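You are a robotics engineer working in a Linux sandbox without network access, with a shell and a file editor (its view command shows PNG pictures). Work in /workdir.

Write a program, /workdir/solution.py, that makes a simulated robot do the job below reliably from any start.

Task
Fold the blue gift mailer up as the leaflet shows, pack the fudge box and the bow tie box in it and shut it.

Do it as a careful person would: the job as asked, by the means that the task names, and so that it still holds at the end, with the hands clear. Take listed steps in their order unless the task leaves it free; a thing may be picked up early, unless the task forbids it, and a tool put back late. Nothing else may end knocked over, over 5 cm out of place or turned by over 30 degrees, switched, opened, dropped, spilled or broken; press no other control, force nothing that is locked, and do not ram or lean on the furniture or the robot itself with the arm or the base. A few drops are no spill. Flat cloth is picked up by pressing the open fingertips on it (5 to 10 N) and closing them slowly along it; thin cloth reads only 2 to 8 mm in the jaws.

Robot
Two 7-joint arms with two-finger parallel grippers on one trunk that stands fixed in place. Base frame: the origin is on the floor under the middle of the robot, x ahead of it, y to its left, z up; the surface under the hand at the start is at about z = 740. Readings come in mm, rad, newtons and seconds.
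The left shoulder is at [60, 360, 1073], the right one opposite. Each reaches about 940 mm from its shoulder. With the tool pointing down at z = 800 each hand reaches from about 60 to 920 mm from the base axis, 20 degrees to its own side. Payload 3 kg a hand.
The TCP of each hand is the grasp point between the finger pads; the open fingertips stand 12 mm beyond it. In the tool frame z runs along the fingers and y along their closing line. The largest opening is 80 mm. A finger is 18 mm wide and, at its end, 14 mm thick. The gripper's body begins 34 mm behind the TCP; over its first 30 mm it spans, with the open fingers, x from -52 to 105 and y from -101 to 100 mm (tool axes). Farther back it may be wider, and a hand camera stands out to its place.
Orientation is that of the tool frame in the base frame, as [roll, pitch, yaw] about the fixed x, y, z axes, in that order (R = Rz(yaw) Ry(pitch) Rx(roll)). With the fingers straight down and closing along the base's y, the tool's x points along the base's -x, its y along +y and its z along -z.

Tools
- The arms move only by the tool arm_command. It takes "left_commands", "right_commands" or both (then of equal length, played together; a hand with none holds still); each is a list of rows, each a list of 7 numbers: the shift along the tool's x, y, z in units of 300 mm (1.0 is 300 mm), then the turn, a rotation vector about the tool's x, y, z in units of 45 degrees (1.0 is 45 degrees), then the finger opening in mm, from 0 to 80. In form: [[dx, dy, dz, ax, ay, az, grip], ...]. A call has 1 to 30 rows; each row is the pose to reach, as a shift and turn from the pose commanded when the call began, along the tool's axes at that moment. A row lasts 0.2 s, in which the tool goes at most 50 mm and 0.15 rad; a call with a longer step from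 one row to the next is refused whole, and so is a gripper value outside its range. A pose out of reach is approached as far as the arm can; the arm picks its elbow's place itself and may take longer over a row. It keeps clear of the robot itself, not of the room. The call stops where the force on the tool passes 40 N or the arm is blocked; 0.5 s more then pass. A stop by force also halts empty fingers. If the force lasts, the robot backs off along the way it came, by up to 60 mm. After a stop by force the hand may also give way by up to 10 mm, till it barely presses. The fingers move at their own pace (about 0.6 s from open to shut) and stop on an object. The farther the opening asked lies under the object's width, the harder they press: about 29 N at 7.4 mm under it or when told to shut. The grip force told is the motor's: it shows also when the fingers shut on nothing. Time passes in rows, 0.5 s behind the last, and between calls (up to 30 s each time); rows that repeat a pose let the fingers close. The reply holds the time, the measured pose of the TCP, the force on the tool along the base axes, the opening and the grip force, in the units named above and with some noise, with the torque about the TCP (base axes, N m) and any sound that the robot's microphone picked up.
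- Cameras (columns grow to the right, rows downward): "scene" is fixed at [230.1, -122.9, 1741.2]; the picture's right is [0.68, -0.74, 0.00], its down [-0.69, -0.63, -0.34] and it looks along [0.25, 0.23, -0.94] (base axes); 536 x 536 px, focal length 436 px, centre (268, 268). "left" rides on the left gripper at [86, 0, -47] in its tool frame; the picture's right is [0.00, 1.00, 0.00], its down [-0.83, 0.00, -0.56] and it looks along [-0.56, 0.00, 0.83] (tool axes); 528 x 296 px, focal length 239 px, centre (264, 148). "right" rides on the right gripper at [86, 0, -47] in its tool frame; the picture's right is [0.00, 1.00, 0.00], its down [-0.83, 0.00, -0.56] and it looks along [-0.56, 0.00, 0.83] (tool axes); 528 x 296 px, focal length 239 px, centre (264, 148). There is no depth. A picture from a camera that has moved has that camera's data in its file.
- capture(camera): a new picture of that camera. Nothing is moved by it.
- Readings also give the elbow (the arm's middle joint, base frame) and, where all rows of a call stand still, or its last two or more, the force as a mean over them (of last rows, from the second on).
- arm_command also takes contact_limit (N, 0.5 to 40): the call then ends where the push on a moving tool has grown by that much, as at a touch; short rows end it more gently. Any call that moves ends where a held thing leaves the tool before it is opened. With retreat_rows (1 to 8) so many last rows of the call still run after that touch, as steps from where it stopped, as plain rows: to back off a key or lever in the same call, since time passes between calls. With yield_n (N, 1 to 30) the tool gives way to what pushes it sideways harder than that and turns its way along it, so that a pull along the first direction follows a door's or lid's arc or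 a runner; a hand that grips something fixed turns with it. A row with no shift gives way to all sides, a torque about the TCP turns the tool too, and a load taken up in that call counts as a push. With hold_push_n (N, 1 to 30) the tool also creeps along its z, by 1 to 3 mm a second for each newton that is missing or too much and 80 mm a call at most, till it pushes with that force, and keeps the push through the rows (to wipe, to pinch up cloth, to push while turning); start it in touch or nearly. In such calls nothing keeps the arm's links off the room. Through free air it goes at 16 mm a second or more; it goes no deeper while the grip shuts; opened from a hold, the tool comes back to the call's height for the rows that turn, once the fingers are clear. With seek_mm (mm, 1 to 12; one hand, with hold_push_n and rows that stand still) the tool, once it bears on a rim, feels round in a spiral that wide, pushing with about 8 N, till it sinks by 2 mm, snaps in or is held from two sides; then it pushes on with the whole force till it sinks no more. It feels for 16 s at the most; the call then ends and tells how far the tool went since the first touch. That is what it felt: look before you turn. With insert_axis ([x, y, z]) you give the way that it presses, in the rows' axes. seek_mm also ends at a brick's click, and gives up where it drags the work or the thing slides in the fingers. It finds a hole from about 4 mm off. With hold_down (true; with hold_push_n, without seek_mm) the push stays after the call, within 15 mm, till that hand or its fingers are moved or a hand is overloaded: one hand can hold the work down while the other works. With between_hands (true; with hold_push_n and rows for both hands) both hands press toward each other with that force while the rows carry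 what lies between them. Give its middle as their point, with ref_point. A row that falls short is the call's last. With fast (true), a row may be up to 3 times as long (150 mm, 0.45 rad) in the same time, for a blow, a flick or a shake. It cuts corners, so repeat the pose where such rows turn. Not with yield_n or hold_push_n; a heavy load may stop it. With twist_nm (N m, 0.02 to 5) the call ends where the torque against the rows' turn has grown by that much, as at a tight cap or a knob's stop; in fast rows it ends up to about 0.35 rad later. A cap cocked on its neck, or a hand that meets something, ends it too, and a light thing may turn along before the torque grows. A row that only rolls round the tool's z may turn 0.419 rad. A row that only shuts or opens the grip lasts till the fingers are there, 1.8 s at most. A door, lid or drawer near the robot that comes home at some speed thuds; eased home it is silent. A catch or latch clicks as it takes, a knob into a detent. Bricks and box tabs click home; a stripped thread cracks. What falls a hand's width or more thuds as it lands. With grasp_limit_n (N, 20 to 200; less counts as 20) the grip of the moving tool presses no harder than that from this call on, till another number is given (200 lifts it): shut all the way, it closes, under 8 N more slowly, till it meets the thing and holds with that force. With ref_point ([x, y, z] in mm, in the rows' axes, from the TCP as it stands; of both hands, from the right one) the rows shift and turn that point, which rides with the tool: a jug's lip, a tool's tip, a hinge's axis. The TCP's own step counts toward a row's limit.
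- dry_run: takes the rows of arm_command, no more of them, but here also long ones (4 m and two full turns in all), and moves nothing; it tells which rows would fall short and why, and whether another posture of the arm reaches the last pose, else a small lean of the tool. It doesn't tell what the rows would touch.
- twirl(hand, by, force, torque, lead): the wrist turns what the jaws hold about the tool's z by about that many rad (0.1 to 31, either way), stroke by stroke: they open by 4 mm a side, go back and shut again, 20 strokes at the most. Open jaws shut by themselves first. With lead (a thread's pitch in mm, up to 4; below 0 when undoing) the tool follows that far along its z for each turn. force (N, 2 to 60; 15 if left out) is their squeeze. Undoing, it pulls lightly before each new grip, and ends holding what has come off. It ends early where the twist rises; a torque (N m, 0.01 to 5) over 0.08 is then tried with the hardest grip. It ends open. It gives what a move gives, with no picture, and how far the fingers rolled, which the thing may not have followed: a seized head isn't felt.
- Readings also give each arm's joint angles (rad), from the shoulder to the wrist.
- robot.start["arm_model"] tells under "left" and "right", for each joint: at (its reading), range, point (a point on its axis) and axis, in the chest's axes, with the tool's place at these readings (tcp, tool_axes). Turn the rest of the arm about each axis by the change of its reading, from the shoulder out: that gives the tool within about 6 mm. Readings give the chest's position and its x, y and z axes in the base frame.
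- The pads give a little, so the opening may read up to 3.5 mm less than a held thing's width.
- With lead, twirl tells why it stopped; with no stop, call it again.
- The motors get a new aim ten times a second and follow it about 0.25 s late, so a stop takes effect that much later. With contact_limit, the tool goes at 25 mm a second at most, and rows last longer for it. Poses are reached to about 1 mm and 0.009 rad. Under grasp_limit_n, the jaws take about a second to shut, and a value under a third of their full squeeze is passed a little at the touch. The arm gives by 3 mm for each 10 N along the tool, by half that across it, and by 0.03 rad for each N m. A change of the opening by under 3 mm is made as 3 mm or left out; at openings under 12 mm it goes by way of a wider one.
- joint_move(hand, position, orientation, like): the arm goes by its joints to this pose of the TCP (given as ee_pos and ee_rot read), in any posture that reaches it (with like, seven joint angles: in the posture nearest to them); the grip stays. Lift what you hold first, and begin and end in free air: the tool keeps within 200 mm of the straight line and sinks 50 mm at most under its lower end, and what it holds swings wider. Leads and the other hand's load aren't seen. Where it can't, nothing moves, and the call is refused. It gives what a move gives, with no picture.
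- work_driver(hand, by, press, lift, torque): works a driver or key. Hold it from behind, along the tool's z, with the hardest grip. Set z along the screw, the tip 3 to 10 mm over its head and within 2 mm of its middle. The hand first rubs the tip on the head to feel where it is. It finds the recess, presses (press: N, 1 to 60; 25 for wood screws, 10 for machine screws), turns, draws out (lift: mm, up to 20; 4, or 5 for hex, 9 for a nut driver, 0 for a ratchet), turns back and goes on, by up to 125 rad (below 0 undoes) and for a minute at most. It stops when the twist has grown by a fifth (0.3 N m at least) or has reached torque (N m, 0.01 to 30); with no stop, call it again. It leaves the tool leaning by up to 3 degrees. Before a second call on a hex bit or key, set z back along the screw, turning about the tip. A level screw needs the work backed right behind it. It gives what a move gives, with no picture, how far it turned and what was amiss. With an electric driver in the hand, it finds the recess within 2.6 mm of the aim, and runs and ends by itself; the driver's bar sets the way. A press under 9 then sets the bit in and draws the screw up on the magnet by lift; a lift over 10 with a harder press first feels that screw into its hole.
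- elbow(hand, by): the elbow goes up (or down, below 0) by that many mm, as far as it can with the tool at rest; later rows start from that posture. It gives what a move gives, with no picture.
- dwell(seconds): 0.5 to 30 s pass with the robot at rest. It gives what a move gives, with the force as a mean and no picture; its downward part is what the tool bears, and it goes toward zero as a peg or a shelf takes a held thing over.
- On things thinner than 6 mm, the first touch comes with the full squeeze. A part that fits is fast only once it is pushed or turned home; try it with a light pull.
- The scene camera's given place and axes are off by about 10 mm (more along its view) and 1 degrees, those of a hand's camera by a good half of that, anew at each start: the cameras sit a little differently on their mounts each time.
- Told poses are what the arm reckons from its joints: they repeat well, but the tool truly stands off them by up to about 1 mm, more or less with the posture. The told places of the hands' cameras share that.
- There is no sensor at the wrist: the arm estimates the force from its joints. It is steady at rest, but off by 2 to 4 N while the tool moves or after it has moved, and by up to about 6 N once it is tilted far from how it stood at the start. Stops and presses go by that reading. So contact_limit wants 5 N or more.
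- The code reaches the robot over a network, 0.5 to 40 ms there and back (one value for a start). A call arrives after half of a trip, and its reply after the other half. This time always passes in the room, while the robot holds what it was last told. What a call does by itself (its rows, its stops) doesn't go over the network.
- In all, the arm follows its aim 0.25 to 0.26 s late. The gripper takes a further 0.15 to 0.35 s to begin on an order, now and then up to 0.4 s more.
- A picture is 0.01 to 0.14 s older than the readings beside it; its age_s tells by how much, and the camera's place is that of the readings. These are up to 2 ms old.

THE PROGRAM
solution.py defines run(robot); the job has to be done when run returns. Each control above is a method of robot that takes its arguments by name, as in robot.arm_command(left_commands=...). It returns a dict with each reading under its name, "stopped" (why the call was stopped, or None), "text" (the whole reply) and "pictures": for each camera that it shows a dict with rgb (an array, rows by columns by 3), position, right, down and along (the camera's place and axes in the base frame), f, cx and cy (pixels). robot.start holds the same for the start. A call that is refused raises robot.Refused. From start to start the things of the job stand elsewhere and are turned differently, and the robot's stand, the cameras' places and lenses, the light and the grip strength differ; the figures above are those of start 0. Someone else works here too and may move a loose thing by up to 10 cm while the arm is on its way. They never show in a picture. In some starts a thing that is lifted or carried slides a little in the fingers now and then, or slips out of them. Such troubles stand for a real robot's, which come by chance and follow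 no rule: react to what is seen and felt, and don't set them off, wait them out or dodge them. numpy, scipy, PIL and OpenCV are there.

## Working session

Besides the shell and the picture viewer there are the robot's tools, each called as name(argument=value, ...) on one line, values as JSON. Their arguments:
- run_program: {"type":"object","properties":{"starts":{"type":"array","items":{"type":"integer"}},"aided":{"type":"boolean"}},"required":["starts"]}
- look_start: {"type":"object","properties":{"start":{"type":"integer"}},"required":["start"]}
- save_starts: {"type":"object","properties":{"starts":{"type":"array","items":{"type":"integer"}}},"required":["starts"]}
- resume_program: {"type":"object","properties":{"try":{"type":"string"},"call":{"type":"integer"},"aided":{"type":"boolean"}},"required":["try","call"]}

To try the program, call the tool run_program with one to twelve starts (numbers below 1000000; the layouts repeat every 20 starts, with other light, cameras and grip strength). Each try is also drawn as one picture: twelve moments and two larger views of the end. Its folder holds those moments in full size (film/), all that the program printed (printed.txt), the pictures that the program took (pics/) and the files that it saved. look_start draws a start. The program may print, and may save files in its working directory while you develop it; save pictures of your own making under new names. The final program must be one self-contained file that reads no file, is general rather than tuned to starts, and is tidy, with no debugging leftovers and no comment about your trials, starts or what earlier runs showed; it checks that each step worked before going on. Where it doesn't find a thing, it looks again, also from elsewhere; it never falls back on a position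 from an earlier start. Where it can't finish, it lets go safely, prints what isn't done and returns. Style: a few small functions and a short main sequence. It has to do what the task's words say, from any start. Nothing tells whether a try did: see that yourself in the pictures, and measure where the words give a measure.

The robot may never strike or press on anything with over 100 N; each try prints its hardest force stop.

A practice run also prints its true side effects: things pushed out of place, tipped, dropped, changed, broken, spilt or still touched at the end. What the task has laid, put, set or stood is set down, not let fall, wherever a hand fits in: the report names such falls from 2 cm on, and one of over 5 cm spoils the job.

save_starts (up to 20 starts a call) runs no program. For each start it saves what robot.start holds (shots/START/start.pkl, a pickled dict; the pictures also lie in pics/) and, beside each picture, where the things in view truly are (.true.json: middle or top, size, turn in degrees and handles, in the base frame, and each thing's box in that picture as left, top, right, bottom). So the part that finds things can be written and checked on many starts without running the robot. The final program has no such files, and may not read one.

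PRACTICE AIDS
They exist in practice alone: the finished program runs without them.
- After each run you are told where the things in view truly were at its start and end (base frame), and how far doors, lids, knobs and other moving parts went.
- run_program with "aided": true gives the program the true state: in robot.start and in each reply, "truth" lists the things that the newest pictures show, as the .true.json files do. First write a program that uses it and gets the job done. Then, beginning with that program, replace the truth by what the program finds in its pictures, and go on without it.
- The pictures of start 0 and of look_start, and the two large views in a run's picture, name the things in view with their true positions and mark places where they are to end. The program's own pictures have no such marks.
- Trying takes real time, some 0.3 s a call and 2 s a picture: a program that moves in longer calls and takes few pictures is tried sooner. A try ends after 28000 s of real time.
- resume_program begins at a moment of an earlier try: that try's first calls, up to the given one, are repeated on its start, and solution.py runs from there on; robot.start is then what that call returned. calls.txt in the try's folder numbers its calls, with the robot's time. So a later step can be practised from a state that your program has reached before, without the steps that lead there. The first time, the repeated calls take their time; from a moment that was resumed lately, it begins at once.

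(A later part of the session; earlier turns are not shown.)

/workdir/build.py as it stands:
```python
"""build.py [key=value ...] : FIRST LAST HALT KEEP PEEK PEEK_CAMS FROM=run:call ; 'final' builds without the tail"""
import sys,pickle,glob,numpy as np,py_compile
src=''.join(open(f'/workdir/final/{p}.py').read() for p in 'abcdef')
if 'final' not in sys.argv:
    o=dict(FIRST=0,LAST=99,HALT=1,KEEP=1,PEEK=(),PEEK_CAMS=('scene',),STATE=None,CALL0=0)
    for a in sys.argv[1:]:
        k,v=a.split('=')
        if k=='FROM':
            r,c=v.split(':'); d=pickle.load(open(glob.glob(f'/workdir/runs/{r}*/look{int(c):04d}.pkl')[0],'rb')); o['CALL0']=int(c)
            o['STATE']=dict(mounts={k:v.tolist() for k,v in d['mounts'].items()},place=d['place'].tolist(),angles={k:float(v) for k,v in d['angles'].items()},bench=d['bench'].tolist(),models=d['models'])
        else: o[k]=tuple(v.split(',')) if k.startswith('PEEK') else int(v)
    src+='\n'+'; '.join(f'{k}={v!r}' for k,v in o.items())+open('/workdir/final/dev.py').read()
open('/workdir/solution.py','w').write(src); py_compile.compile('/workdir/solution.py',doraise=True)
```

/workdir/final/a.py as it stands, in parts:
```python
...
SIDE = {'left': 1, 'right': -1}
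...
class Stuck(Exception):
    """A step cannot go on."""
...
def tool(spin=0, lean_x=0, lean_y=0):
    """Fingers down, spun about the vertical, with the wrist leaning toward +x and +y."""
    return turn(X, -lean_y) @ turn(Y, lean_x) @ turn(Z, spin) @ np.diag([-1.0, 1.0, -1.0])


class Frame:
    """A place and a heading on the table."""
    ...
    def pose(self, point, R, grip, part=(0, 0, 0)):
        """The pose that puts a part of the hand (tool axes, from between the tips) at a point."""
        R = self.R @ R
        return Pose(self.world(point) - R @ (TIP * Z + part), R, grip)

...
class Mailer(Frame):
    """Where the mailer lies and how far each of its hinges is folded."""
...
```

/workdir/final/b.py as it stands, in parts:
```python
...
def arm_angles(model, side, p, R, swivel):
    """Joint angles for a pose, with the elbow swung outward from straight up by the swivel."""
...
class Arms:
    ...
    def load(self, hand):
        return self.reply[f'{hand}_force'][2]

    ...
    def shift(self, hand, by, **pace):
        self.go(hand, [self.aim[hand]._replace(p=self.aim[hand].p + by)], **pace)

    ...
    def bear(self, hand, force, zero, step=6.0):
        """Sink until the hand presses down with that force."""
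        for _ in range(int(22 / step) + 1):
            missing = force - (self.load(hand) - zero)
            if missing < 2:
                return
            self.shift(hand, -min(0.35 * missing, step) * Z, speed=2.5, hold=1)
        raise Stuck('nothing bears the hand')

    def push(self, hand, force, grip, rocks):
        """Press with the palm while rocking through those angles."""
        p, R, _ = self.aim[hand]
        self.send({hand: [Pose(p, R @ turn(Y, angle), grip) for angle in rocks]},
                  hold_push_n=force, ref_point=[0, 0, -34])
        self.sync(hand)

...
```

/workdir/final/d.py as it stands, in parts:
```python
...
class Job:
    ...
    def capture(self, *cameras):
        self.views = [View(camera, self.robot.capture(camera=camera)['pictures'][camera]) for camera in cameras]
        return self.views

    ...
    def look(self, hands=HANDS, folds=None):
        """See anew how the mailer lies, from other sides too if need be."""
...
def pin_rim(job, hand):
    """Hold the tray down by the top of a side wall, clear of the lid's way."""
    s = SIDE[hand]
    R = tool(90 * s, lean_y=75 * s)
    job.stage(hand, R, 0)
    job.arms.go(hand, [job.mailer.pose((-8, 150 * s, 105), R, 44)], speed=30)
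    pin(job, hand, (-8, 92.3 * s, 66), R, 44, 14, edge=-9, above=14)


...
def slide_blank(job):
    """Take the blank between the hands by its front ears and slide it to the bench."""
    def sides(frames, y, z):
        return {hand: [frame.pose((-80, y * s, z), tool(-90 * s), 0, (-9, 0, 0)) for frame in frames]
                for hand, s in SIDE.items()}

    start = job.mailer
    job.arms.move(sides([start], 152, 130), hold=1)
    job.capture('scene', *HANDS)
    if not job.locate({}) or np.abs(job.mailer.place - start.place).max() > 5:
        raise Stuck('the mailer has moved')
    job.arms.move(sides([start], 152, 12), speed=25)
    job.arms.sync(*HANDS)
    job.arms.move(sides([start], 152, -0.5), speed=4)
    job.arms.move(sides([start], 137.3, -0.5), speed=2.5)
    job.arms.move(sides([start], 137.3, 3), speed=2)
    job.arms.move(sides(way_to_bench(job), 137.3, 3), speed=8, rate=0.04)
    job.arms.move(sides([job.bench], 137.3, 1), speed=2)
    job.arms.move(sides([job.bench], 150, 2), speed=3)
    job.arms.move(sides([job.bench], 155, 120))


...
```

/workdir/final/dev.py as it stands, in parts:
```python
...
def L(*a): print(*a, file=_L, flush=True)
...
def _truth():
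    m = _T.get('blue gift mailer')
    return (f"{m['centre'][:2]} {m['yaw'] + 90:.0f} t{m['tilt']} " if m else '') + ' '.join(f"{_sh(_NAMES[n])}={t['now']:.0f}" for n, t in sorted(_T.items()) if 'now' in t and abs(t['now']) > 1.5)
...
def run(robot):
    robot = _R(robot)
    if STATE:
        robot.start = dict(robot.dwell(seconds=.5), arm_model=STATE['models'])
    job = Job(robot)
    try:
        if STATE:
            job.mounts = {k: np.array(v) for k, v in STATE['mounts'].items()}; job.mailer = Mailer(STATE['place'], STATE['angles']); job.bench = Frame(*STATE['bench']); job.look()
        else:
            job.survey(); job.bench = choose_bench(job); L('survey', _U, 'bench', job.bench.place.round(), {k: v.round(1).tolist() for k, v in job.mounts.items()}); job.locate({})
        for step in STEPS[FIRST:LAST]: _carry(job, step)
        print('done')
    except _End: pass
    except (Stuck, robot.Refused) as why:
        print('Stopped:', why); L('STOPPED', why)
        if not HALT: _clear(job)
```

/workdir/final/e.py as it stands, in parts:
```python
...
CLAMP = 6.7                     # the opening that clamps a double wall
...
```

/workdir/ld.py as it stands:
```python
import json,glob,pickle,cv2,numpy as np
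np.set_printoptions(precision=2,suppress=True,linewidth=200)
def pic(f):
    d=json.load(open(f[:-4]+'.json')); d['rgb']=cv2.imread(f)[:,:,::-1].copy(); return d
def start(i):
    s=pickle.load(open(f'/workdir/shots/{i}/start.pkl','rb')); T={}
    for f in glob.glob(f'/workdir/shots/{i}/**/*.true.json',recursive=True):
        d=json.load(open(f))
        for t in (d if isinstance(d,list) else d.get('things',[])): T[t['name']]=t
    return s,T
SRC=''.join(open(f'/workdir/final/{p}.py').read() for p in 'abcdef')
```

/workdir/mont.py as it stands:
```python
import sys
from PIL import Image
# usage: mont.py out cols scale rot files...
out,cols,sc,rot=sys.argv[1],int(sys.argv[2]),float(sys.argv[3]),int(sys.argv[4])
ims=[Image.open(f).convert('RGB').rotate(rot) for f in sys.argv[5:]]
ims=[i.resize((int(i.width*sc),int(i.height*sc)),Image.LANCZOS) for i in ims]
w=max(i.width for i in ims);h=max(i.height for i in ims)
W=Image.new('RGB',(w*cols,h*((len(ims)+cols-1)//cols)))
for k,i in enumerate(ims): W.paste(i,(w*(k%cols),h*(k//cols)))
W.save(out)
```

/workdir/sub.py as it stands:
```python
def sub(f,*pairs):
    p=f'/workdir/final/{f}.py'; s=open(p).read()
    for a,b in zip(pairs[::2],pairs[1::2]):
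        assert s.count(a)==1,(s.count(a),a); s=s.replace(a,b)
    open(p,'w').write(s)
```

run_program(starts=[0,4,6,17], aided=true)

```text
start 0: the program ran to its end; ended at 224 s after 174 calls; force stops 4, the hardest at 67 N; side effects: none; picture: runs/086_start0/film.png
truly, at the start (base frame, mm): blue gift mailer middle [477.0, -78.0, 741.0], turned -117.0 degrees; fudge box middle [532.0, -311.0, 749.0], turned -83.0 degrees; blue gift mailer inside top [480.0, -80.0, 743.0], turned -117.0 degrees; bow tie box middle [506.0, 366.0, 749.0], turned -104.0 degrees; blue gift mailer left inner wall middle [565.0, 95.0, 741.0], turned to 0.0 degrees (shut 90.0, open 0.0); blue gift mailer right lid wing middle [585.0, -251.0, 741.0], turned to 0.0 degrees (shut 90.0, open 0.0); blue gift mailer left wall top middle [549.0, 65.0, 741.0], turned to 0.0 degrees (shut 90.0, open 0.0); blue gift mailer left outer wall middle [533.0, 34.0, 741.0], turned to -0.0 degrees (shut 90.0, open 0.0); blue gift mailer lid middle [632.0, -157.0, 741.0], turned to -0.0 degrees (shut 90.0, open 0.0); blue gift mailer right back ear middle [502.0, -220.0, 741.0], turned to 0.0 degrees (shut 90.0, open 0.0); blue gift mailer left front ear middle [452.0, 64.0, 741.0], turned to -0.0 degrees (shut 90.0, open 0.0); blue gift mailer tuck flap middle [706.0, -194.0, 741.0], turned to 0.0 degrees (shut 90.0, open 0.0); blue gift mailer back wall middle [555.0, -118.0, 741.0], turned to -0.0 degrees (shut 90.0, open 0.0); blue gift mailer left back ear middle [606.0, -15.0, 741.0], turned to 0.0 degrees (shut 90.0, open 0.0); blue gift mailer right outer wall middle [420.0, -189.0, 741.0], turned to -0.0 degrees (shut 90.0, open 0.0); blue gift mailer right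 wall top middle [404.0, -220.0, 741.0], turned to 0.0 degrees (shut 90.0, open 0.0)
truly, at the end (base frame, mm): blue gift mailer middle [477.0, -78.0, 742.0], turned -117.0 degrees; fudge box middle [466.0, -347.0, 749.0], turned -179.0 degrees; blue gift mailer inside top [481.0, -80.0, 743.0], turned -117.0 degrees; blue gift mailer right inner wall middle [389.0, -251.0, 742.0], turned to 0.0 degrees (shut 90.0, open 0.0); blue gift mailer right wall top middle [405.0, -220.0, 742.0], turned to 0.0 degrees (shut 90.0, open 0.0); blue gift mailer right back ear middle [502.0, -220.0, 742.0], turned to 0.0 degrees (shut 90.0, open 0.0); blue gift mailer right outer wall middle [420.0, -189.0, 742.0], turned to -0.0 degrees (shut 90.0, open 0.0); blue gift mailer right lid wing middle [585.0, -251.0, 742.0], turned to 0.0 degrees (shut 90.0, open 0.0); blue gift mailer right front ear middle [348.0, -141.0, 742.0], turned to -0.0 degrees (shut 90.0, open 0.0); blue gift mailer back wall middle [556.0, -118.0, 742.0], turned to -0.0 degrees (shut 90.0, open 0.0); blue gift mailer left front ear middle [452.0, 64.0, 742.0], turned to 0.0 degrees (shut 90.0, open 0.0); blue gift mailer left inner wall middle [565.0, 95.0, 742.0], turned to -0.0 degrees (shut 90.0, open 0.0); blue gift mailer lid middle [633.0, -157.0, 742.0], turned to 0.0 degrees (shut 90.0, open 0.0); blue gift mailer front wall middle [399.0, -38.0, 742.0], turned to 0.0 degrees (shut 90.0, open 0.0); blue gift mailer left wall top middle [549.0, 65.0, 742.0], turned to -0.0 degrees (shut 90.0, open 0.0); blue gift mailer left outer wall middle [534.0, 34.0, 742.0], turned to 0.0 degrees (shut 90.0, open 0.0)
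truly, parts that move: blue gift mailer left inner wall turns from 90 (shut) to 0 (open) degrees: 0 at the start, 0 to 0 on the way, -0 at the end; blue gift mailer right lid wing turns from 90 (shut) to 0 (open) degrees: 0 at the start, 0 to 0 on the way, 0 at the end; blue gift mailer left wall top turns from 90 (shut) to 0 (open) degrees: 0 at the start, 0 to 0 on the way, -0 at the end; blue gift mailer left outer wall turns from 90 (shut) to 0 (open) degrees: -0 at the start, -0 to -0 on the way, 0 at the end; blue gift mailer lid turns from 90 (shut) to 0 (open) degrees: -0 at the start, -0 to -0 on the way, 0 at the end; blue gift mailer right back ear turns from 90 (shut) to 0 (open) degrees: 0 at the start, 0 to 0 on the way, 0 at the end; blue gift mailer left front ear turns from 90 (shut) to 0 (open) degrees: -0 at the start, -0 to -0 on the way, 0 at the end; blue gift mailer tuck flap turns from 90 (shut) to 0 (open) degrees: 0 at the start, 0 to 0 on the way, 0 at the end
Trouble while trying to lay the blank straight: stopped in row 3 (right hand): the force on the tool passed its limit at 67 N (the readings are from after the stop); the commanded pose is now the measured one
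Trouble while trying to lay the blank straight: stopped in row 4 (right hand): the force on the tool passed its limit at 40 N (the readings are from after the stop); the commanded pose is now the measured one
Trouble while trying to lay the blank straight: stopped in row 3 (right hand): the force on the tool passed its limit at 51 N (the readings are from after the stop); the commanded pose is now the measured one
Trouble while trying to lay the blank straight: stopped in row 4 (right hand): the force on the tool passed its limit at 56 N (the readings are from after the stop); the commanded pose is now the measured one
Stopped: could not lay the blank straight

start 4: the program ran to its end; ended at 944 s after 556 calls; force stops 0; side effects: none; picture: runs/086_start4/film.png
truly, at the start (base frame, mm): blue gift mailer middle [419.0, -171.0, 741.0], turned -58.0 degrees; fudge box middle [389.0, -419.0, 749.0], turned 160.0 degrees; blue gift mailer inside top [422.0, -169.0, 743.0], turned -58.0 degrees; bow tie box middle [418.0, 235.0, 749.0], turned 73.0 degrees; blue gift mailer right front ear middle [405.0, -314.0, 741.0], turned to -0.0 degrees (shut 90.0, open 0.0); blue gift mailer right inner wall middle [521.0, -336.0, 741.0], turned to 0.0 degrees (shut 90.0, open 0.0); blue gift mailer right wall top middle [503.0, -307.0, 741.0], turned to 0.0 degrees (shut 90.0, open 0.0); blue gift mailer right outer wall middle [484.0, -277.0, 741.0], turned to -0.0 degrees (shut 90.0, open 0.0); blue gift mailer tuck flap middle [637.0, -36.0, 741.0], turned to 0.0 degrees (shut 90.0, open 0.0); blue gift mailer left lid wing middle [512.0, 10.0, 741.0], turned to 0.0 degrees (shut 90.0, open 0.0); blue gift mailer lid middle [567.0, -79.0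, 741.0], turned to -0.0 degrees (shut 90.0, open 0.0); blue gift mailer front wall middle [344.0, -217.0, 741.0], turned to 0.0 degrees (shut 90.0, open 0.0); blue gift mailer right back ear middle [553.0, -223.0, 741.0], turned to 0.0 degrees (shut 90.0, open 0.0); gift mailer leaflet middle [879.0, -55.0, 873.0], turned -94.0 degrees; blue gift mailer right lid wing middle [623.0, -169.0, 741.0], turned to 0.0 degrees (shut 90.0, open 0.0); blue gift mailer left back ear middle [432.0, -28.0, 741.0], turned to 0.0 degrees (shut 90.0, open 0.0)
truly, at the end (base frame, mm): blue gift mailer left wall top middle [426.0, 85.0, 805.0], turned to 90.1 degrees (shut 90.0, open 0.0); blue gift mailer right wall top middle [431.0, -95.0, 805.0], turned to 88.2 degrees (shut 90.0, open 0.0); blue gift mailer left lid wing middle [427.0, 78.0, 779.0], turned to 89.0 degrees (shut 90.0, open 0.0); blue gift mailer right lid wing middle [432.0, -87.0, 779.0], turned to 89.0 degrees (shut 90.0, open 0.0); blue gift mailer left outer wall middle [426.0, 89.0, 773.0], turned to 89.6 degrees (shut 90.0, open 0.0); blue gift mailer right outer wall middle [431.0, -98.0, 773.0], turned to 89.6 degrees (shut 90.0, open 0.0); blue gift mailer left inner wall middle [426.0, 81.0, 774.0], turned to 89.3 degrees (shut 90.0, open 0.0); blue gift mailer right inner wall middle [431.0, -91.0, 774.0], turned to 91.1 degrees (shut 90.0, open 0.0); blue gift mailer lid middle [429.0, -5.0, 802.0], turned to 91.1 degrees (shut 90.0, open 0.0); blue gift mailer front wall middle [371.0, -6.0, 773.0], turned to 89.3 degrees (shut 90.0, open 0.0); blue gift mailer tuck flap middle [374.0, -6.0, 772.0], turned to 88.5 degrees (shut 90.0, open 0.0); blue gift mailer back wall middle [484.0, -3.0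, 773.0], turned to 91.1 degrees (shut 90.0, open 0.0)
truly, parts that move: blue gift mailer right front ear turns from 90 (shut) to 0 (open) degrees: -0 at the start, -6.2 to 136.7 on the way, 89.5 at the end; blue gift mailer right inner wall turns from 90 (shut) to 0 (open) degrees: 0 at the start, 0 to 123.6 on the way, 91.1 at the end; blue gift mailer right wall top turns from 90 (shut) to 0 (open) degrees: 0 at the start, -0.3 to 89.5 on the way, 88.2 at the end; blue gift mailer right outer wall turns from 90 (shut) to 0 (open) degrees: -0 at the start, -0 to 93.9 on the way, 89.6 at the end; blue gift mailer tuck flap turns from 90 (shut) to 0 (open) degrees: 0 at the start, -0.7 to 116.1 on the way, 88.5 at the end; blue gift mailer left lid wing turns from 90 (shut) to 0 (open) degrees: 0 at the start, 0 to 148.8 on the way, 89 at the end; blue gift mailer lid turns from 90 (shut) to 0 (open) degrees: -0 at the start, -112.3 to 91.1 on the way, 91.1 at the end; blue gift mailer front wall turns from 90 (shut) to 0 (open) degrees: 0 at the start, 0 to 139.1 on the way, 89.3 at the end
done

start 6: the program ran to its end; ended at 919 s after 541 calls; force stops 0; side effects: none; picture: runs/086_start6/film.png
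truly, at the start (base frame, mm): blue gift mailer middle [523.0, 156.0, 741.0], turned -112.0 degrees; fudge box middle [493.0, -289.0, 749.0], turned -62.0 degrees; blue gift mailer inside top [526.0, 154.0, 743.0], turned -112.0 degrees; bow tie box middle [500.0, 455.0, 749.0], turned -113.0 degrees; blue gift mailer right inner wall middle [451.0, -24.0, 741.0], turned to 0.0 degrees (shut 90.0, open 0.0); blue gift mailer right wall top middle [464.0, 7.0, 741.0], turned to 0.0 degrees (shut 90.0, open 0.0); blue gift mailer right outer wall middle [477.0, 40.0, 741.0], turned to -0.0 degrees (shut 90.0, open 0.0); blue gift mailer right back ear middle [561.0, 17.0, 741.0], turned to 0.0 degrees (shut 90.0, open 0.0); blue gift mailer right front ear middle [400.0, 81.0, 741.0], turned to -0.0 degrees (shut 90.0, open 0.0); blue gift mailer right lid wing middle [646.0, -6.0, 741.0], turned to 0.0 degrees (shut 90.0, open 0.0); blue gift mailer left front ear middle [484.0, 295.0, 741.0], turned to -0.0 degrees (shut 90.0, open 0.0); blue gift mailer left inner wall middle [594.0, 336.0, 741.0], turned to 0.0 degrees (shut 90.0, open 0.0); blue gift mailer left wall top middle [582.0, 305.0, 741.0], turned to 0.0 degrees (shut 90.0, open 0.0); blue gift mailer back wall middle [605.0, 123.0, 741.0], turned to -0.0 degrees (shut 90.0, open 0.0); blue gift mailer left outer wall middle [569.0, 272.0, 741.0], turned to -0.0 degrees (shut 90.0, open 0.0); blue gift mailer lid middle [685.0, 92.0, 741.0], turned to -0.0 degrees (shut 90.0, open 0.0)
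truly, at the end (base frame, mm): blue gift mailer right wall top middle [444.0, -91.0, 805.0], turned to 87.8 degrees (shut 90.0, open 0.0); blue gift mailer left wall top middle [455.0, 89.0, 804.0], turned to 90.5 degrees (shut 90.0, open 0.0); blue gift mailer right lid wing middle [446.0, -84.0, 779.0], turned to 89.0 degrees (shut 90.0, open 0.0); blue gift mailer right outer wall middle [444.0, -95.0, 773.0], turned to 89.6 degrees (shut 90.0, open 0.0); blue gift mailer left lid wing middle [455.0, 81.0, 779.0], turned to 89.0 degrees (shut 90.0, open 0.0); blue gift mailer right inner wall middle [444.0, -88.0, 774.0], turned to 91.5 degrees (shut 90.0, open 0.0); blue gift mailer left outer wall middle [455.0, 92.0, 773.0], turned to 89.6 degrees (shut 90.0, open 0.0); blue gift mailer left inner wall middle [454.0, 85.0, 773.0], turned to 88.9 degrees (shut 90.0, open 0.0); blue gift mailer lid middle [450.0, -1.0, 802.0], turned to 91.3 degrees (shut 90.0, open 0.0); blue gift mailer front wall middle [393.0, 2.0, 773.0], turned to 89.3 degrees (shut 90.0, open 0.0); blue gift mailer tuck flap middle [396.0, 2.0, 772.0], turned to 88.3 degrees (shut 90.0, open 0.0); blue gift mailer back wall middle [505.0, -5.0, 773.0], turned to 91.1 degrees (shut 90.0, open 0.0)
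truly, parts that move: blue gift mailer right inner wall turns from 90 (shut) to 0 (open) degrees: 0 at the start, 0 to 123.1 on the way, 91.5 at the end; blue gift mailer right wall top turns from 90 (shut) to 0 (open) degrees: 0 at the start, -0.2 to 89.2 on the way, 87.8 at the end; blue gift mailer right outer wall turns from 90 (shut) to 0 (open) degrees: -0 at the start, -0 to 93.9 on the way, 89.6 at the end; blue gift mailer right back ear turns from 90 (shut) to 0 (open) degrees: 0 at the start, -1.1 to 132.5 on the way, 89.5 at the end; blue gift mailer right front ear turns from 90 (shut) to 0 (open) degrees: -0 at the start, -6.7 to 139.2 on the way, 89.5 at the end; blue gift mailer right lid wing turns from 90 (shut) to 0 (open) degrees: 0 at the start, -3.8 to 147.6 on the way, 89 at the end; blue gift mailer left front ear turns from 90 (shut) to 0 (open) degrees: -0 at the start, -6.7 to 139.1 on the way, 89.5 at the end; blue gift mailer left inner wall turns from 90 (shut) to 0 (open) degrees: 0 at the start, 0 to 98.4 on the way, 88.9 at the end
done

start 17: the program ran to its end; ended at 833 s after 497 calls; force stops 0; side effects: none; picture: runs/086_start17/film.png
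truly, at the start (base frame, mm): blue gift mailer middle [572.0, -14.0, 741.0], turned -75.0 degrees; fudge box middle [664.0, -316.0, 749.0], turned 167.0 degrees; blue gift mailer inside top [576.0, -13.0, 743.0], turned -75.0 degrees; bow tie box middle [611.0, 401.0, 749.0], turned -5.0 degrees; blue gift mailer right wall top middle [613.0, -169.0, 741.0], turned to 0.0 degrees (shut 90.0, open 0.0); blue gift mailer right inner wall middle [622.0, -202.0, 741.0], turned to 0.0 degrees (shut 90.0, open 0.0); blue gift mailer right outer wall middle [604.0, -135.0, 741.0], turned to -0.0 degrees (shut 90.0, open 0.0); blue gift mailer right front ear middle [518.0, -147.0, 741.0], turned to -0.0 degrees (shut 90.0, open 0.0); blue gift mailer right back ear middle [685.0, -103.0, 741.0], turned to 0.0 degrees (shut 90.0, open 0.0); blue gift mailer left inner wall middle [523.0, 174.0, 741.0], turned to 0.0 degrees (shut 90.0, open 0.0); blue gift mailer left wall top middle [531.0, 141.0, 741.0], turned to 0.0 degrees (shut 90.0, open 0.0); blue gift mailer front wall middle [487.0, -36.0, 741.0], turned to 0.0 degrees (shut 90.0, open 0.0); blue gift mailer left back ear middle [627.0, 119.0, 741.0], turned to 0.0 degrees (shut 90.0, open 0.0); blue gift mailer back wall middle [657.0, 9.0, 741.0], turned to -0.0 degrees (shut 90.0, open 0.0); blue gift mailer right lid wing middle [768.0, -71.0, 741.0], turned to 0.0 degrees (shut 90.0, open 0.0); blue gift mailer left outer wall middle [540.0, 107.0, 741.0], turned to -0.0 degrees (shut 90.0, open 0.0)
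truly, at the end (base frame, mm): blue gift mailer middle [484.0, -59.0, 783.0], turned -93.0 degrees; fudge box middle [540.0, -409.0, 749.0], turned 180.0 degrees; blue gift mailer inside top [488.0, -59.0, 781.0], turned -93.0 degrees; bow tie box middle [611.0, 401.0, 749.0], turned -5.0 degrees; blue gift mailer right wall top middle [527.0, -151.0, 825.0], turned to 88.2 degrees (shut 90.0, open 0.0); blue gift mailer left wall top middle [536.0, 29.0, 825.0], turned to 81.7 degrees (shut 90.0, open 0.0); blue gift mailer right outer wall middle [503.0, -153.0, 804.0], turned to 89.6 degrees (shut 90.0, open 0.0); blue gift mailer left front ear middle [490.0, 31.0, 827.0], turned to 89.5 degrees (shut 90.0, open 0.0); blue gift mailer right inner wall middle [504.0, -146.0, 805.0], turned to 91.1 degrees (shut 90.0, open 0.0); blue gift mailer left outer wall middle [513.0, 34.0, 804.0], turned to 89.6 degrees (shut 90.0, open 0.0); blue gift mailer left inner wall middle [513.0, 26.0, 805.0], turned to 97.5 degrees (shut 90.0, open 0.0); blue gift mailer left lid wing middle [633.0, 18.0, 783.0], turned to 84.2 degrees (shut 90.0, open 0.0); blue gift mailer front wall middle [470.0, -58.0, 846.0], turned to 89.4 degrees (shut 90.0, open 0.0); blue gift mailer right lid wing middle [625.0, -150.0, 783.0], turned to 85.1 degrees (shut 90.0, open 0.0); blue gift mailer back wall middle [545.0, -62.0, 761.0], turned to 89.0 degrees (shut 90.0, open 0.0); blue gift mailer lid middle [620.0, -66.0, 762.0], turned to -62.2 degrees (shut 90.0, open 0.0)
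truly, parts that move: blue gift mailer right wall top turns from 90 (shut) to 0 (open) degrees: 0 at the start, -0.8 to 89.5 on the way, 88.2 at the end; blue gift mailer right inner wall turns from 90 (shut) to 0 (open) degrees: 0 at the start, 0 to 122.5 on the way, 91.1 at the end; blue gift mailer right outer wall turns from 90 (shut) to 0 (open) degrees: -0 at the start, -0 to 93.6 on the way, 89.6 at the end; blue gift mailer right front ear turns from 90 (shut) to 0 (open) degrees: -0 at the start, -6.1 to 139.3 on the way, 89.5 at the end; blue gift mailer right back ear turns from 90 (shut) to 0 (open) degrees: 0 at the start, -1.1 to 133.2 on the way, 89.5 at the end; blue gift mailer left inner wall turns from 90 (shut) to 0 (open) degrees: 0 at the start, 0 to 107.3 on the way, 97.5 at the end; blue gift mailer left wall top turns from 90 (shut) to 0 (open) degrees: 0 at the start, -1 to 98.3 on the way, 81.7 at the end; blue gift mailer front wall turns from 90 (shut) to 0 (open) degrees: 0 at the start, 0 to 139 on the way, 89.4 at the end
Trouble while trying to crease the front and back walls: nothing bears the hand
Trouble while trying to fold and lock the left side: the tabs did not click
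Stopped: the mailer is not to be seen as it should be
```

```bash
cd /workdir && python3 lg.py 086
```

```text
086_start0 bench [450.  -0.  -0.] 0!:58 0!:93 0!:129 0!:164 | err [(-1.0, -0.2), (0.9, 1.7), (-0.3, 0.1)] misfit 0.02
    # 39 slide_blank:713<make_room:731 l[-1, -1, 0]w0 r[-2, 1, 2]w0  stopped in row 3 (right hand): the force on the tool passed its limit at 67 N (the re 
    TROUBLE stopped in row 3 (right hand): the force on the tool passed its limit at 67 N (the readings are from after the stop); the commanded pose is no 
    [477.0, -78.0] -27 t0
    look 58 [0.02] err [-0.5, 1.0, -0.2] [477.0, -78.0] -27 t0  | off:
    # 74 slide_blank:712<make_room:731 l[1, 0, 1]w0 r[-1, -1, 2]w8  stopped in row 4 (right hand): the force on the tool passed its limit at 40 N (the rea 
    TROUBLE stopped in row 4 (right hand): the force on the tool passed its limit at 40 N (the readings are from after the stop); the commanded pose is no 
    [477.0, -78.0] -27 t0
    look 93 [0.02] err [-0.5, 1.0, -0.2] [477.0, -78.0] -27 t0  | off:
    # 110 slide_blank:713<make_room:731 l[0, -1, 2]w0 r[-3, -1, 3]w1  stopped in row 3 (right hand): the force on the tool passed its limit at 51 N (the r 
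    TROUBLE stopped in row 3 (right hand): the force on the tool passed its limit at 51 N (the readings are from after the stop); the commanded pose is no 
    [477.0, -78.0] -27 t0
    look 129 [0.02] err [-0.2, 0.9, -0.1] [477.0, -78.0] -27 t0  | off:
    # 145 slide_blank:712<make_room:731 l[-1, 0, 0]w0 r[0, -1, 1]w0  stopped in row 4 (right hand): the force on the tool passed its limit at 56 N (the re 
    TROUBLE stopped in row 4 (right hand): the force on the tool passed its limit at 56 N (the readings are from after the stop); the commanded pose is no 
    [477.0, -78.0] -27 t0
    look 164 [0.02] err [-0.3, 0.9, -0.1] [477.0, -78.0] -27 t0  | off:
    STEP 0 lay the blank straight FAILED call 164 t 209 
    STOPPED could not lay the blank straight 
    
086_start17 bench [522. -55. -12.] 0:60 1!:89 1:142 2:165 3:189 4:221 5:253 6:266 7:288 8:346 9:396 10:424 11:451 | err [(-0.3, 51.5), (0.4, 10.8), (-5.9, 0.7)] misfit 0.73
    # 71 shift:261<bear:274<pin:578 l[-4, 3, 21]w60 r[0, 1, 0]w80 
    TROUBLE nothing bears the hand 
    [521.0, -55.0] -12 t0
    look 89 [0.02, 0.02] err [1.5, 1.0, 0.1] [519.0, -55.0] -12 t0  | off:
    # 377 push:280<press_home:967<fold_second_side:1000 l[-3, 5, 29]w13 r[4, 2, 8]w3 
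    TROUBLE the tabs did not click 
    [530.0, -48.0] -10 t0 ba=88 fr=88 Lbe=90 Lfe=90 Lli=104 Lwa=90 Lri=70 Rli=91 Rwi=16 Rwa=90 Rri=88
    look 487 [0.73, 0.8, 0.81, 0.85] err [51.5, 10.8, -5.9] [484.0, -59.0] -3 t49 ba=89 fr=89 Lfe=90 Lli=98 Lwi=84 Lwa=90 Lri=82 li=-62 Rfe=90 Rli=91 Rwi= 
    STOPPED the mailer is not to be seen as it should be 
    
086_start4 bench [425.  -0.  -0.] 0:70 1:121 2:145 3:170 4:201 5:233 6:246 7:268 8:327 9:371 10:398 11:425 12:454 13:484 14:508 15:532 16:556 | err [(-1.0, 1.8), (-2.7, -0.6), (-0.6, 0.8)] misfit 0.04
086_start6 bench [450.  -0.  -0.] 0:55 1:106 2:130 3:154 4:185 5:217 6:230 7:253 8:315 9:359 10:386 11:414 12:442 13:469 14:493 15:517 16:541 | err [(-0.9, 2.0), (-1.0, 1.3), (-0.8, 0.7)] misfit 0.03
```

```bash
cd /workdir; python3 lg.py 086_start0 -v 30 39 | cut -c1-120; python3 lg.py 086_start0 -v 72 74 | cut -c1-100; python3 lg.py 086_start17 -v 65 71 | cut -c1-100; python3 lg.py 086_start17 -v 356 377 | cut -c1-100;  python3 lg.py 086_start17 -v 452 476 | cut -c1-90
```

```text
# 30 find:553<set_aside:683<make_room:729 l[0,0,0]w80 r[0,-2,2]w80
# 33 slide_blank:706<make_room:731 l[0,1,0]w0 r[-2,0,2]w0
look 36 [0.02] err [-0.9,1.7,0.0] [477.0,-78.0] -27 t0  | off:
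# 37 slide_blank:710<make_room:731 l[-2,0,1]w0 r[0,1,3]w0
# 38 slide_blank:712<make_room:731 l[-2,0,1]w0 r[-1,1,1]w0
# 39 slide_blank:713<make_room:731 l[-1,-1,0]w0 r[-2,1,2]w0  stopped in row 3 (right hand): the force on the tool passed
TROUBLE stopped in row 3 (right hand): the force on the tool passed its limit at 67 N (the readings are from after the s
[477.0,-78.0] -27 t0
look 72 [0.01] err [-0.9,1.6,0.0] [477.0,-78.0] -27 t0  | off:
# 73 slide_blank:710<make_room:731 l[0,0,1]w0 r[-2,-1,2]w0
# 74 slide_blank:712<make_room:731 l[1,0,1]w0 r[-1,-1,2]w8  stopped in row 4 (right hand): the force
TROUBLE stopped in row 4 (right hand): the force on the tool passed its limit at 40 N (the readings 
[477.0,-78.0] -27 t0
# 65 pin:573<pin_from_left:584<take_wing:772 l[0,1,1]w60 r[-1,1,1]w80
# 66 approach:257<pin:575<pin_from_left:584 l[1,0,-1]w60 r[0,1,1]w80
# 67 pin:577<pin_from_left:584<take_wing:772 l[0,1,3]w60 r[0,1,0]w80
# 68 shift:261<bear:274<pin:578 l[-5,3,14]w60 r[0,1,0]w80
# 69 shift:261<bear:274<pin:578 l[-6,4,18]w60 r[0,1,0]w80
# 70 shift:261<bear:274<pin:578 l[-3,2,19]w60 r[0,1,0]w80
# 71 shift:261<bear:274<pin:578 l[-4,3,21]w60 r[0,1,0]w80
TROUBLE nothing bears the hand
[521.0,-55.0] -12 t0
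look 356 [0.0] err [1.9,1.5,0.4] [530.0,-50.0] -10 t2 ba=88 fr=90 Lbe=75 Lfe=79 Rli=91 Rwi=16 Rwa=90
# 357 posture:289<stage:559<fold_second_side:997 l[0,0,0]w80 r[0,-3,10]w3
# 358 posture:291<stage:559<fold_second_side:997 l[0,2,0]w80 r[1,-3,10]w3
# 359 raise_side:924<fold_second_side:998 l[0,2,0]w80 r[0,-3,9]w3
# 360 approach:257<raise_side:925<fold_second_side:998 l[0,1,0]w80 r[1,-3,10]w3
# 361 raise_side:926<fold_second_side:998 l[0,3,-1]w80 r[0,-3,9]w3
# 362 wait:285<raise_side:928<fold_second_side:998 l[0,3,-1]w80 r[0,-4,10]w3
# 363 raise_side:929<fold_second_side:998 l[2,2,-2]w80 r[0,-1,9]w3
# 364 approach:257<roll_liner:950<fold_second_side:999 l[0,1,0]w52 r[0,-1,9]w3
# 365 roll_liner:951<fold_second_side:999 l[-1,1,-1]w80 r[0,-2,9]w3
# 366 roll_liner:952<fold_second_side:999 l[0,2,2]w55 r[1,0,9]w3
# 367 roll_liner:956<fold_second_side:999 l[2,1,2]w41 r[1,-3,10]w3
# 368 roll_liner:956<fold_second_side:999 l[-1,-1,3]w30 r[2,-2,9]w3
# 369 roll_liner:956<fold_second_side:999 l[-2,-2,6]w20 r[4,0,9]w3
# 370 roll_liner:957<fold_second_side:999 l[-2,-6,2]w20 r[4,1,9]w3
# 371 roll_liner:958<fold_second_side:999 l[-3,-4,6]w20 r[4,2,9]w3
# 372 push:280<press_home:964<fold_second_side:1000 l[-8,0,24]w20 r[4,2,8]w3
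# 373 push:280<press_home:967<fold_second_side:1000 l[-4,0,24]w20 r[4,2,8]w3
# 374 push:280<press_home:967<fold_second_side:1000 l[-5,1,27]w19 r[4,2,8]w3
# 375 push:280<press_home:967<fold_second_side:1000 l[-2,-1,27]w18 r[4,2,8]w3
# 376 push:280<press_home:967<fold_second_side:1000 l[2,3,28]w14 r[3,1,8]w3
# 377 push:280<press_home:967<fold_second_side:1000 l[-3,5,29]w13 r[4,2,8]w3
TROUBLE the tabs did not click
[530.0,-48.0] -10 t0 ba=88 fr=88 Lbe=90 Lfe=90 Lli=104 Lwa=90 Lri=70 Rli=91 Rwi=16 Rwa=90 Rri=88
# 452 posture:289<stage:559<pin_rim:591 l[1,1,-1]w80 r[1,-1,0]w80
# 453 posture:291<stage:559<pin_rim:591 l[0,0,2]w80 r[-1,-1,-1]w80
# 454 pin_rim:592<fold_flap:1037 l[0,1,3]w44 r[0,-1,-1]w80
# 455 pin:573<pin_rim:593<fold_flap:1037 l[-1,1,1]w44 r[0,-1,1]w80
# 456 approach:257<pin:575<pin_rim:593 l[-1,0,2]w44 r[1,0,1]w80
# 457 pin:577<pin_rim:593<fold_flap:1037 l[-2,2,8]w44 r[1,0,1]w80
# 458 shift:261<bear:274<pin:578 l[-4,2,16]w44 r[1,0,1]w80
# 459 overlook:501<look:539<fold_flap:1038 l[-4,2,16]w44 r[1,0,1]w80
look 461 [0.0] err [2.5,0.8,0.1] [533.0,-49.0] -9 t0 ba=90 fr=89 Lfe=90 Lli=98 Lwi=84 Lwa=
# 462 fold_flap:1044 l[0,0,9]w44 r[0,-1,-1]w50
# 463 approach:257<fold_flap:1045 l[0,0,10]w44 r[0,0,-2]w50
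# 464 grip:265<pinch:597<fold_flap:1046 l[0,0,10]w44 r[-1,0,-2]w3
# 465 fold_flap:1047 l[0,2,2]w44 r[2,-2,3]w3
# 466 fold_flap:1047 l[1,1,3]w44 r[2,-4,4]w3
# 467 wait:285<fold_flap:1050 l[0,1,2]w44 r[2,-3,4]w3
# 468 grip:265<fold_flap:1051 l[1,0,1]w44 r[1,0,2]w30
# 469 fold_flap:1052 l[1,0,0]w44 r[0,2,-1]w60
# 470 shift:261<fold_flap:1053 l[1,0,0]w44 r[1,0,1]w60
# 471 shift:261<let_go:303<release:562 l[1,0,0]w44 r[1,0,0]w60
# 472 shift:261<let_go:306<release:562 l[0,-1,1]w44 r[1,0,0]w60
# 473 shift:261<let_go:307<release:562 l[-1,0,0]w44 r[1,0,1]w60
# 474 posture:289<stage:559<release:563 l[-1,-1,2]w44 r[0,0,1]w60
# 475 posture:291<stage:559<release:563 l[1,1,-1]w44 r[1,2,2]w60
# 476 overlook:501<look:539 l[1,1,0]w80 r[1,-2,0]w80
```

```bash
cd /workdir && sed -n 37,40p runs/086_start0/calls.txt | cut -c1-250; ls runs/086_start0/pics | grep png | sed -n 18,26p | tr '\n' ' '; python3 - <<'E'
from ld import *; exec(SRC)
S,_=start(0); m=Mailer((477,-78,-27))
for sw in (30,55,75):
  for h,s in SIDE.items():
    P=m.pose((-80,152*s,0),tool(-90*s),0,(-9,0,0)); print(h,sw,P.p,arm_angles(S['arm_model'][h],s,P.p-S['chest position'],P.R,sw))
print(np.array(S['arm_model']['right']['range']).T,[start(i)[0]['chest position'][2] for i in range(20)])
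E
```

```text
37 54.5 s arm_command
38 55.9 s arm_command
39 57.0 s arm_command
40 57.1 s capture
040_scene.png 041_left.png 042_right.png 047_scene.png 048_left.png 049_right.png 066_scene.png 067_left.png 068_right.png left 30 [478.81 101.77 752.  ] [-0.36  0.76  0.78  2.28 -1.11  0.57 -0.73]
right 30 [ 332.63 -185.13  752.  ] [-0.71  0.63  0.91  2.72 -1.57  0.48  0.56]
left 55 [478.81 101.77 752.  ] [-0.66  1.1   1.1   2.25 -1.45  0.93 -0.61]
right 55 [ 332.63 -185.13  752.  ] [-1.03  1.    1.13  2.73 -1.72  0.88  0.53]
left 75 [478.81 101.77 752.  ] [-0.8   1.41  1.25  2.25 -1.65  1.22 -0.61]
right 75 [ 332.63 -185.13  752.  ] [-1.18  1.32  1.18  2.74 -1.83  1.19  0.46]
[[-2.86 -1.73 -2.86  0.1  -2.86 -0.58 -3.65]
 [ 2.86  1.73  2.86  3.04  2.86  3.12  2.08]] [1072.9, 1073.0, 1072.8, 1072.7, 1072.8, 1072.8, 1072.9, 1073.0, 1073.1, 1073.0, 1073.1, 1072.9, 1072.9, 1073.0, 1072.8, 1072.9, 1072.9, 1073.1, 1073.1, 1073.1]
```

```bash
cd /workdir && python3 mont.py /tmp/m.png 2 1 0 runs/086_start0/pics/{040_scene,042_right}.png
```

```text
(no output)
```

View /tmp/m.png

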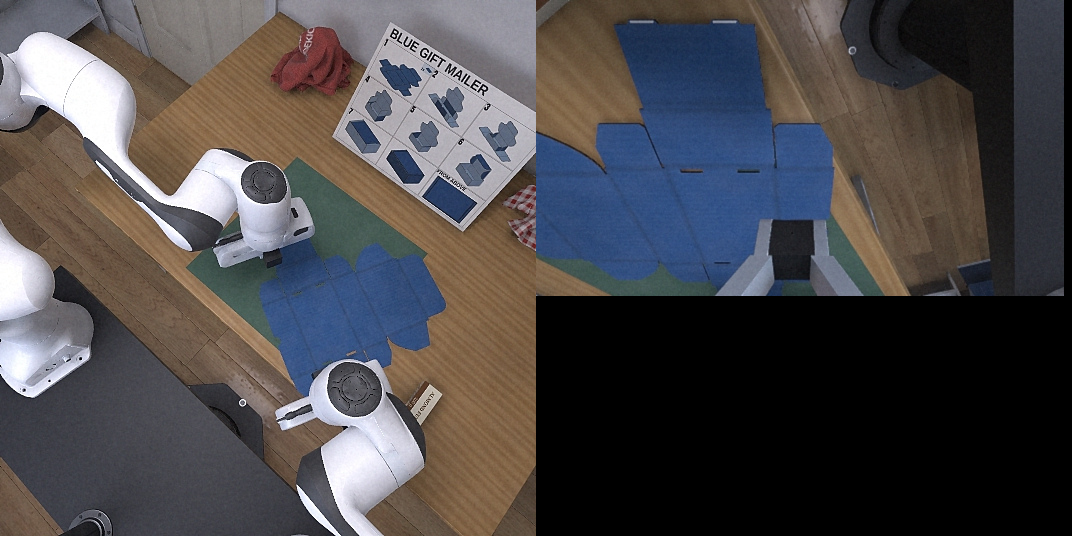

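```bash
cd /workdir && for r in 083_start12 084_start12 085_start9 086_start4 086_start6 086_start17; do python3 - $r <<'E'
import sys,re
T=open(f'/workdir/runs/{sys.argv[1]}/log.txt').read(); o=[]
for l in T[T.index('STEP 11'):].splitlines():
    if l.startswith(' look'): e=re.search(r'err \[.*?, (.*?),',l); r=re.search(r'Lri=(\d+)',l); o.append(f"[{e and e[1]} r{r and r[1]}]")
    elif re.search(r'# \d+ (fold_flap|lower_lid|shut_lid|wait)',l): o.append(re.search(r' l\[.*?, .*?, (.*?)\]',l)[1])
print(sys.argv[1],*o)
print('    home',[' '.join(re.findall(r'(?:push|roll_liner:958|roll_liner:95[5-9]).* '+h+r'\[.*?\]w(\d+)',S)) for h,S in (('r',T[:T.index('STEP 8')]),('l',T[T.index('STEP 8'):]))])
E
done; grep -n "def hand" -A22 dev/model.py | cut -c1-220
```

```text
083_start12 [0.3 r90] 14 16 16 16 13 [0.2 r90] [0.5 r90] [0.5 r90] [0.7 r90] 13 13 13 12 [0.6 r95] [0.3 r95] 17 17 17 [0.2 r95]
    home ['55 43 30 20 17 9 9', '43 29 21 20 19 18 10 10']
084_start12 [0.1 r90] 14 13 13 13 11 [-0.2 r90] [0.1 r90] [-0.1 r90] [-1.0 r90] 17 18 18 17 [0.4 r90] [-0.1 r90] 12 13 13 [0.4 r90]
    home ['43 30 20 17 10 9 10 21', '41 30 21 20 19 19 18 10 21']
085_start9 [-1.3 r90] 13 13 13 13 13 [-0.6 r90] [-0.5 r90] [-0.5 r90] [-1.5 r90] 10 10 10 9 [-0.8 r94] [-1.2 r94] 10 9 9 [-1.1 r94]
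    home ['18 11 9 9 21', '20 20 20 18 9 21']
086_start4 [-1.6 r90] 18 18 18 18 18 [-1.1 r90] [-1.1 r90] [-1.0 r90] [-1.9 r90] 15 15 15 13 [-1.2 r90] [-1.5 r90] 18 18 18 [-1.1 r90]
    home ['43 28 20 18 10 9 9 9 20', '42 30 20 20 19 18 16 10 20']
086_start6 [-1.0 r90] 18 16 16 16 16 [0.1 r90] [0.2 r90] [0.2 r90] [-0.9 r90] 10 10 10 8 [0.0 r90] [-0.7 r90] 19 19 19 [-0.4 r90]
    home ['41 28 19 17 9 9 9 9 9 9 9 20', '42 31 20 20 19 18 17 9 20']
086_start17 [0.8 r82] 9 2 3 2 0 [10.8 r82] [10.8 r82] [10.8 r82]
    home ['43 31 21 20 15 9 10 20', '41 30 20 20 20 20 20 19 18 14 13']
38:def hand(w):
39-    h=w/2; P={}
40-    for s,n in((1,'f+'),(-1,'f-')):
41-        P[n]=boxpts((-9,9,s*h,s*(h+14),12),(-9,9,s*h,s*(h+14),-7),(-10.5,10.5,s*h,s*(h+26),-25),(-10.5,10.5,s*h,s*(h+26),-34))
42-    P['body']=boxpts((-20,20,-95,95,-34),(-30,30,-102,102,-55),(-32,32,-102,102,-100))
43-    P['block']=boxpts((-52,-26,-19,19,-46),(-52,-26,-19,19,-90))
44-    P['cam']=np.array([(x,y,z) for x,z in((72,-58),(90,-43),(108,-68),(90,-84)) for y in(-18,18)],float)
45-    P['strut']=np.array([(x,y,z) for x,z in((30,-92),(30,-106),(84,-68),(84,-80)) for y in(-6,6)],float)
46-    P['wrist']=np.array([(r*np.cos(a),r*np.sin(a),z) for r,z in((45,-100),(48,-190),(58,-200),(58,-300)) for a in np.arange(12)*np.pi/6])
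47-    return P
48-_c={}
49-def hulls(w):
50-    w=round(w)
51-    if w not in _c:
52-        _c[w]={}
53-        for n,p in hand(w).items():
54-            H=ConvexHull(p); _c[w][n]=(H.equations,np.vstack([fill(p[t],5) for t in H.simplices]))
55-    return _c[w]
56-def dist(pose,pts):
57-    """approx signed distance of each hand part to points"""
58-    p,R,w=pose; q=(pts-p)@R
59-    return {n:(q@E[:,:3].T+E[:,3]).max(1).min() for n,(E,_) in hulls(w).items()}
60-def report(pose,A=None,other=None,lim=6):
```

```bash
cd /workdir && for r in 084_start12 085_start9 086_start4 086_start6 086_start17; do echo $r; grep -E "push.*fold_first|swing_held" runs/$r/log.txt | sed -E 's/^ +# ([0-9]+) [^ ]+/\1/; s/, /,/g' | tr '\n' ';'; echo; done; grep -B1 "STEP 9" runs/086_start17/log.txt | cut -c1-200; python3 lg.py 086_start17 -v 381 384 | cut -c1-100
```

```text
084_start12
281 l[2,1,7]w3 r[1,0,1]w55  ;300 l[-3,1,7]w4 r[3,0,3]w9  ;301 l[4,-2,8]w3 r[0,-5,26]w9  ;302 l[4,-2,8]w3 r[0,-5,25]w10 click,click ;303 l[4,-2,8]w3 r[3,-1,24]w21  ;
085_start9
288 l[2,1,8]w3 r[0,-3,3]w56  ;307 l[-4,1,6]w3 r[1,0,3]w9  ;308 l[1,-2,3]w3 r[-5,-6,28]w9  ;309 l[-1,-1,4]w3 r[-2,-3,24]w9 click,click ;310 l[0,-1,4]w3 r[-2,-6,25]w21  ;
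086_start4
289 l[0,3,9]w3 r[0,-2,0]w55  ;308 l[-3,1,6]w3 r[1,-1,7]w9  ;309 l[-1,0,5]w3 r[-1,-4,23]w9  ;310 l[-2,1,6]w3 r[-1,-5,26]w9  ;311 l[-2,2,3]w3 r[0,-4,26]w9 click,click ;312 l[-3,2,4]w3 r[0,-2,25]w20  ;
086_start6
274 l[0,1,10]w3 r[1,-2,1]w55  ;293 l[-6,-2,3]w3 r[4,1,6]w9  ;294 l[-3,-1,6]w3 r[2,-4,28]w9  ;295 l[-3,-2,6]w3 r[1,-2,25]w9  ;296 l[-3,-2,6]w3 r[1,-2,27]w9  ;297 l[-4,-2,6]w3 r[2,-4,30]w9  ;298 l[-4,-2,6]w3 r[1,-3,27]w9  ;299 l[-4,-2,7]w3 r[0,-4,30]w9 click,click ;300 l[-4,-1,7]w3 r[0,-1,24]w20  ;
086_start17
309 l[1,5,7]w3 r[-1,-2,2]w55  ;328 l[-3,1,5]w4 r[4,-2,3]w9  ;329 l[1,0,4]w3 r[0,-3,25]w9  ;330 l[0,1,4]w3 r[-2,-3,27]w10 click,click ;331 l[0,1,4]w3 r[0,-1,24]w20  ;
 look 396 [0.0, 0.12] err [1.3, 1.0, -0.2] [529.0, -48.0] -9 t0 ba=89 fr=89 Lbe=90 Lfe=90 Lli=98 Lwa=90 Lri=82 Rli=91 Rwi=16 Rwa=90 Rri=88 | off: fr+4 Lli-9 Lri+7
STEP 9 fold and lock the left side ok call 396 t 662
# 381 shift:261<let_go:303<clear_hands:1166 l[-3,6,30]w13 r[4,3,0]w3
# 382 grip:265<let_go:305<clear_hands:1166 l[-3,6,32]w12 r[2,-3,0]w18
# 383 shift:261<let_go:306<clear_hands:1166 l[-1,5,32]w12 r[2,0,-2]w18
# 384 shift:261<let_go:307<clear_hands:1166 l[-2,6,32]w12 r[-1,-1,0]w18
```

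```bash
cd /workdir && cat > /tmp/ed.py <<'E'
import sys; sys.path.insert(0,'/workdir')
from sub import sub
sub('dev',"job.bench = Frame(*STATE['bench']); job.look()\n","""job.bench = Frame(*STATE['bench'])
            if EXP:
                def peek(*c): _T.clear(); [robot.capture(camera=k) for k in c or ('scene', 'left', 'right')]; L(' look', robot.n, _truth())
                exec(EXP, dict(globals(), job=job, arms=job.arms, peek=peek)); return
            job.look()
""")
sub('b','''        for _ in range(int(22 / step) + 1):
            missing = force - (self.load(hand) - zero)
            if missing < 2:
                return
            self.shift(hand, -min(0.35 * missing, step) * Z, speed=2.5, hold=1)
        raise Stuck('nothing bears the hand')
''','''        lowest = self.aim[hand].p[2] - 20
        while (missing := force - (self.load(hand) - zero)) > 2:
            if self.aim[hand].p[2] < lowest:
                raise Stuck('nothing bears the hand')
            self.shift(hand, -np.clip(0.35 * missing, 1, step) * Z, speed=2.5, hold=1)
''')
sub('d',"92.3 * s","90.8 * s","tool(-90 * s), 0, (-9, 0, 0))","tool(-90 * s, lean_y=-3 * s), 3, (-9, 0, 0))","152, -0.5), speed=4","152, 0), speed=3","137.3, -0.5)","137.3, 0)")
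E
python3 /tmp/ed.py; sed -i "s/STATE=None,CALL0=0/STATE=None,CALL0=0,EXP=''/; s/        else: o\[k\]=tuple/        elif k=='EXP': o[k]=open(v).read()\n        else: o[k]=tuple/" build.py
cat > /tmp/x.py <<'E'
h='right'; R3=[1, 2, 3, 2, 1, 0, -1, -2, -3, -2, -1, 0, 0, 0]
peek(); arms.push(h,26,CLAMP,[0]*12); peek(); arms.push(h,26,CLAMP,R3); peek(); arms.push(h,26,CLAMP,R3); peek()
arms.push(h,26,14,[0]*10); peek()
E
ls runs/086_start6 | grep look02; python3 build.py FROM=086_start6:263 CALL0=293 EXP=/tmp/x.py
```

```text
look0217.pkl
look0230.pkl
look0240.pkl
look0253.pkl
look0263.pkl
```

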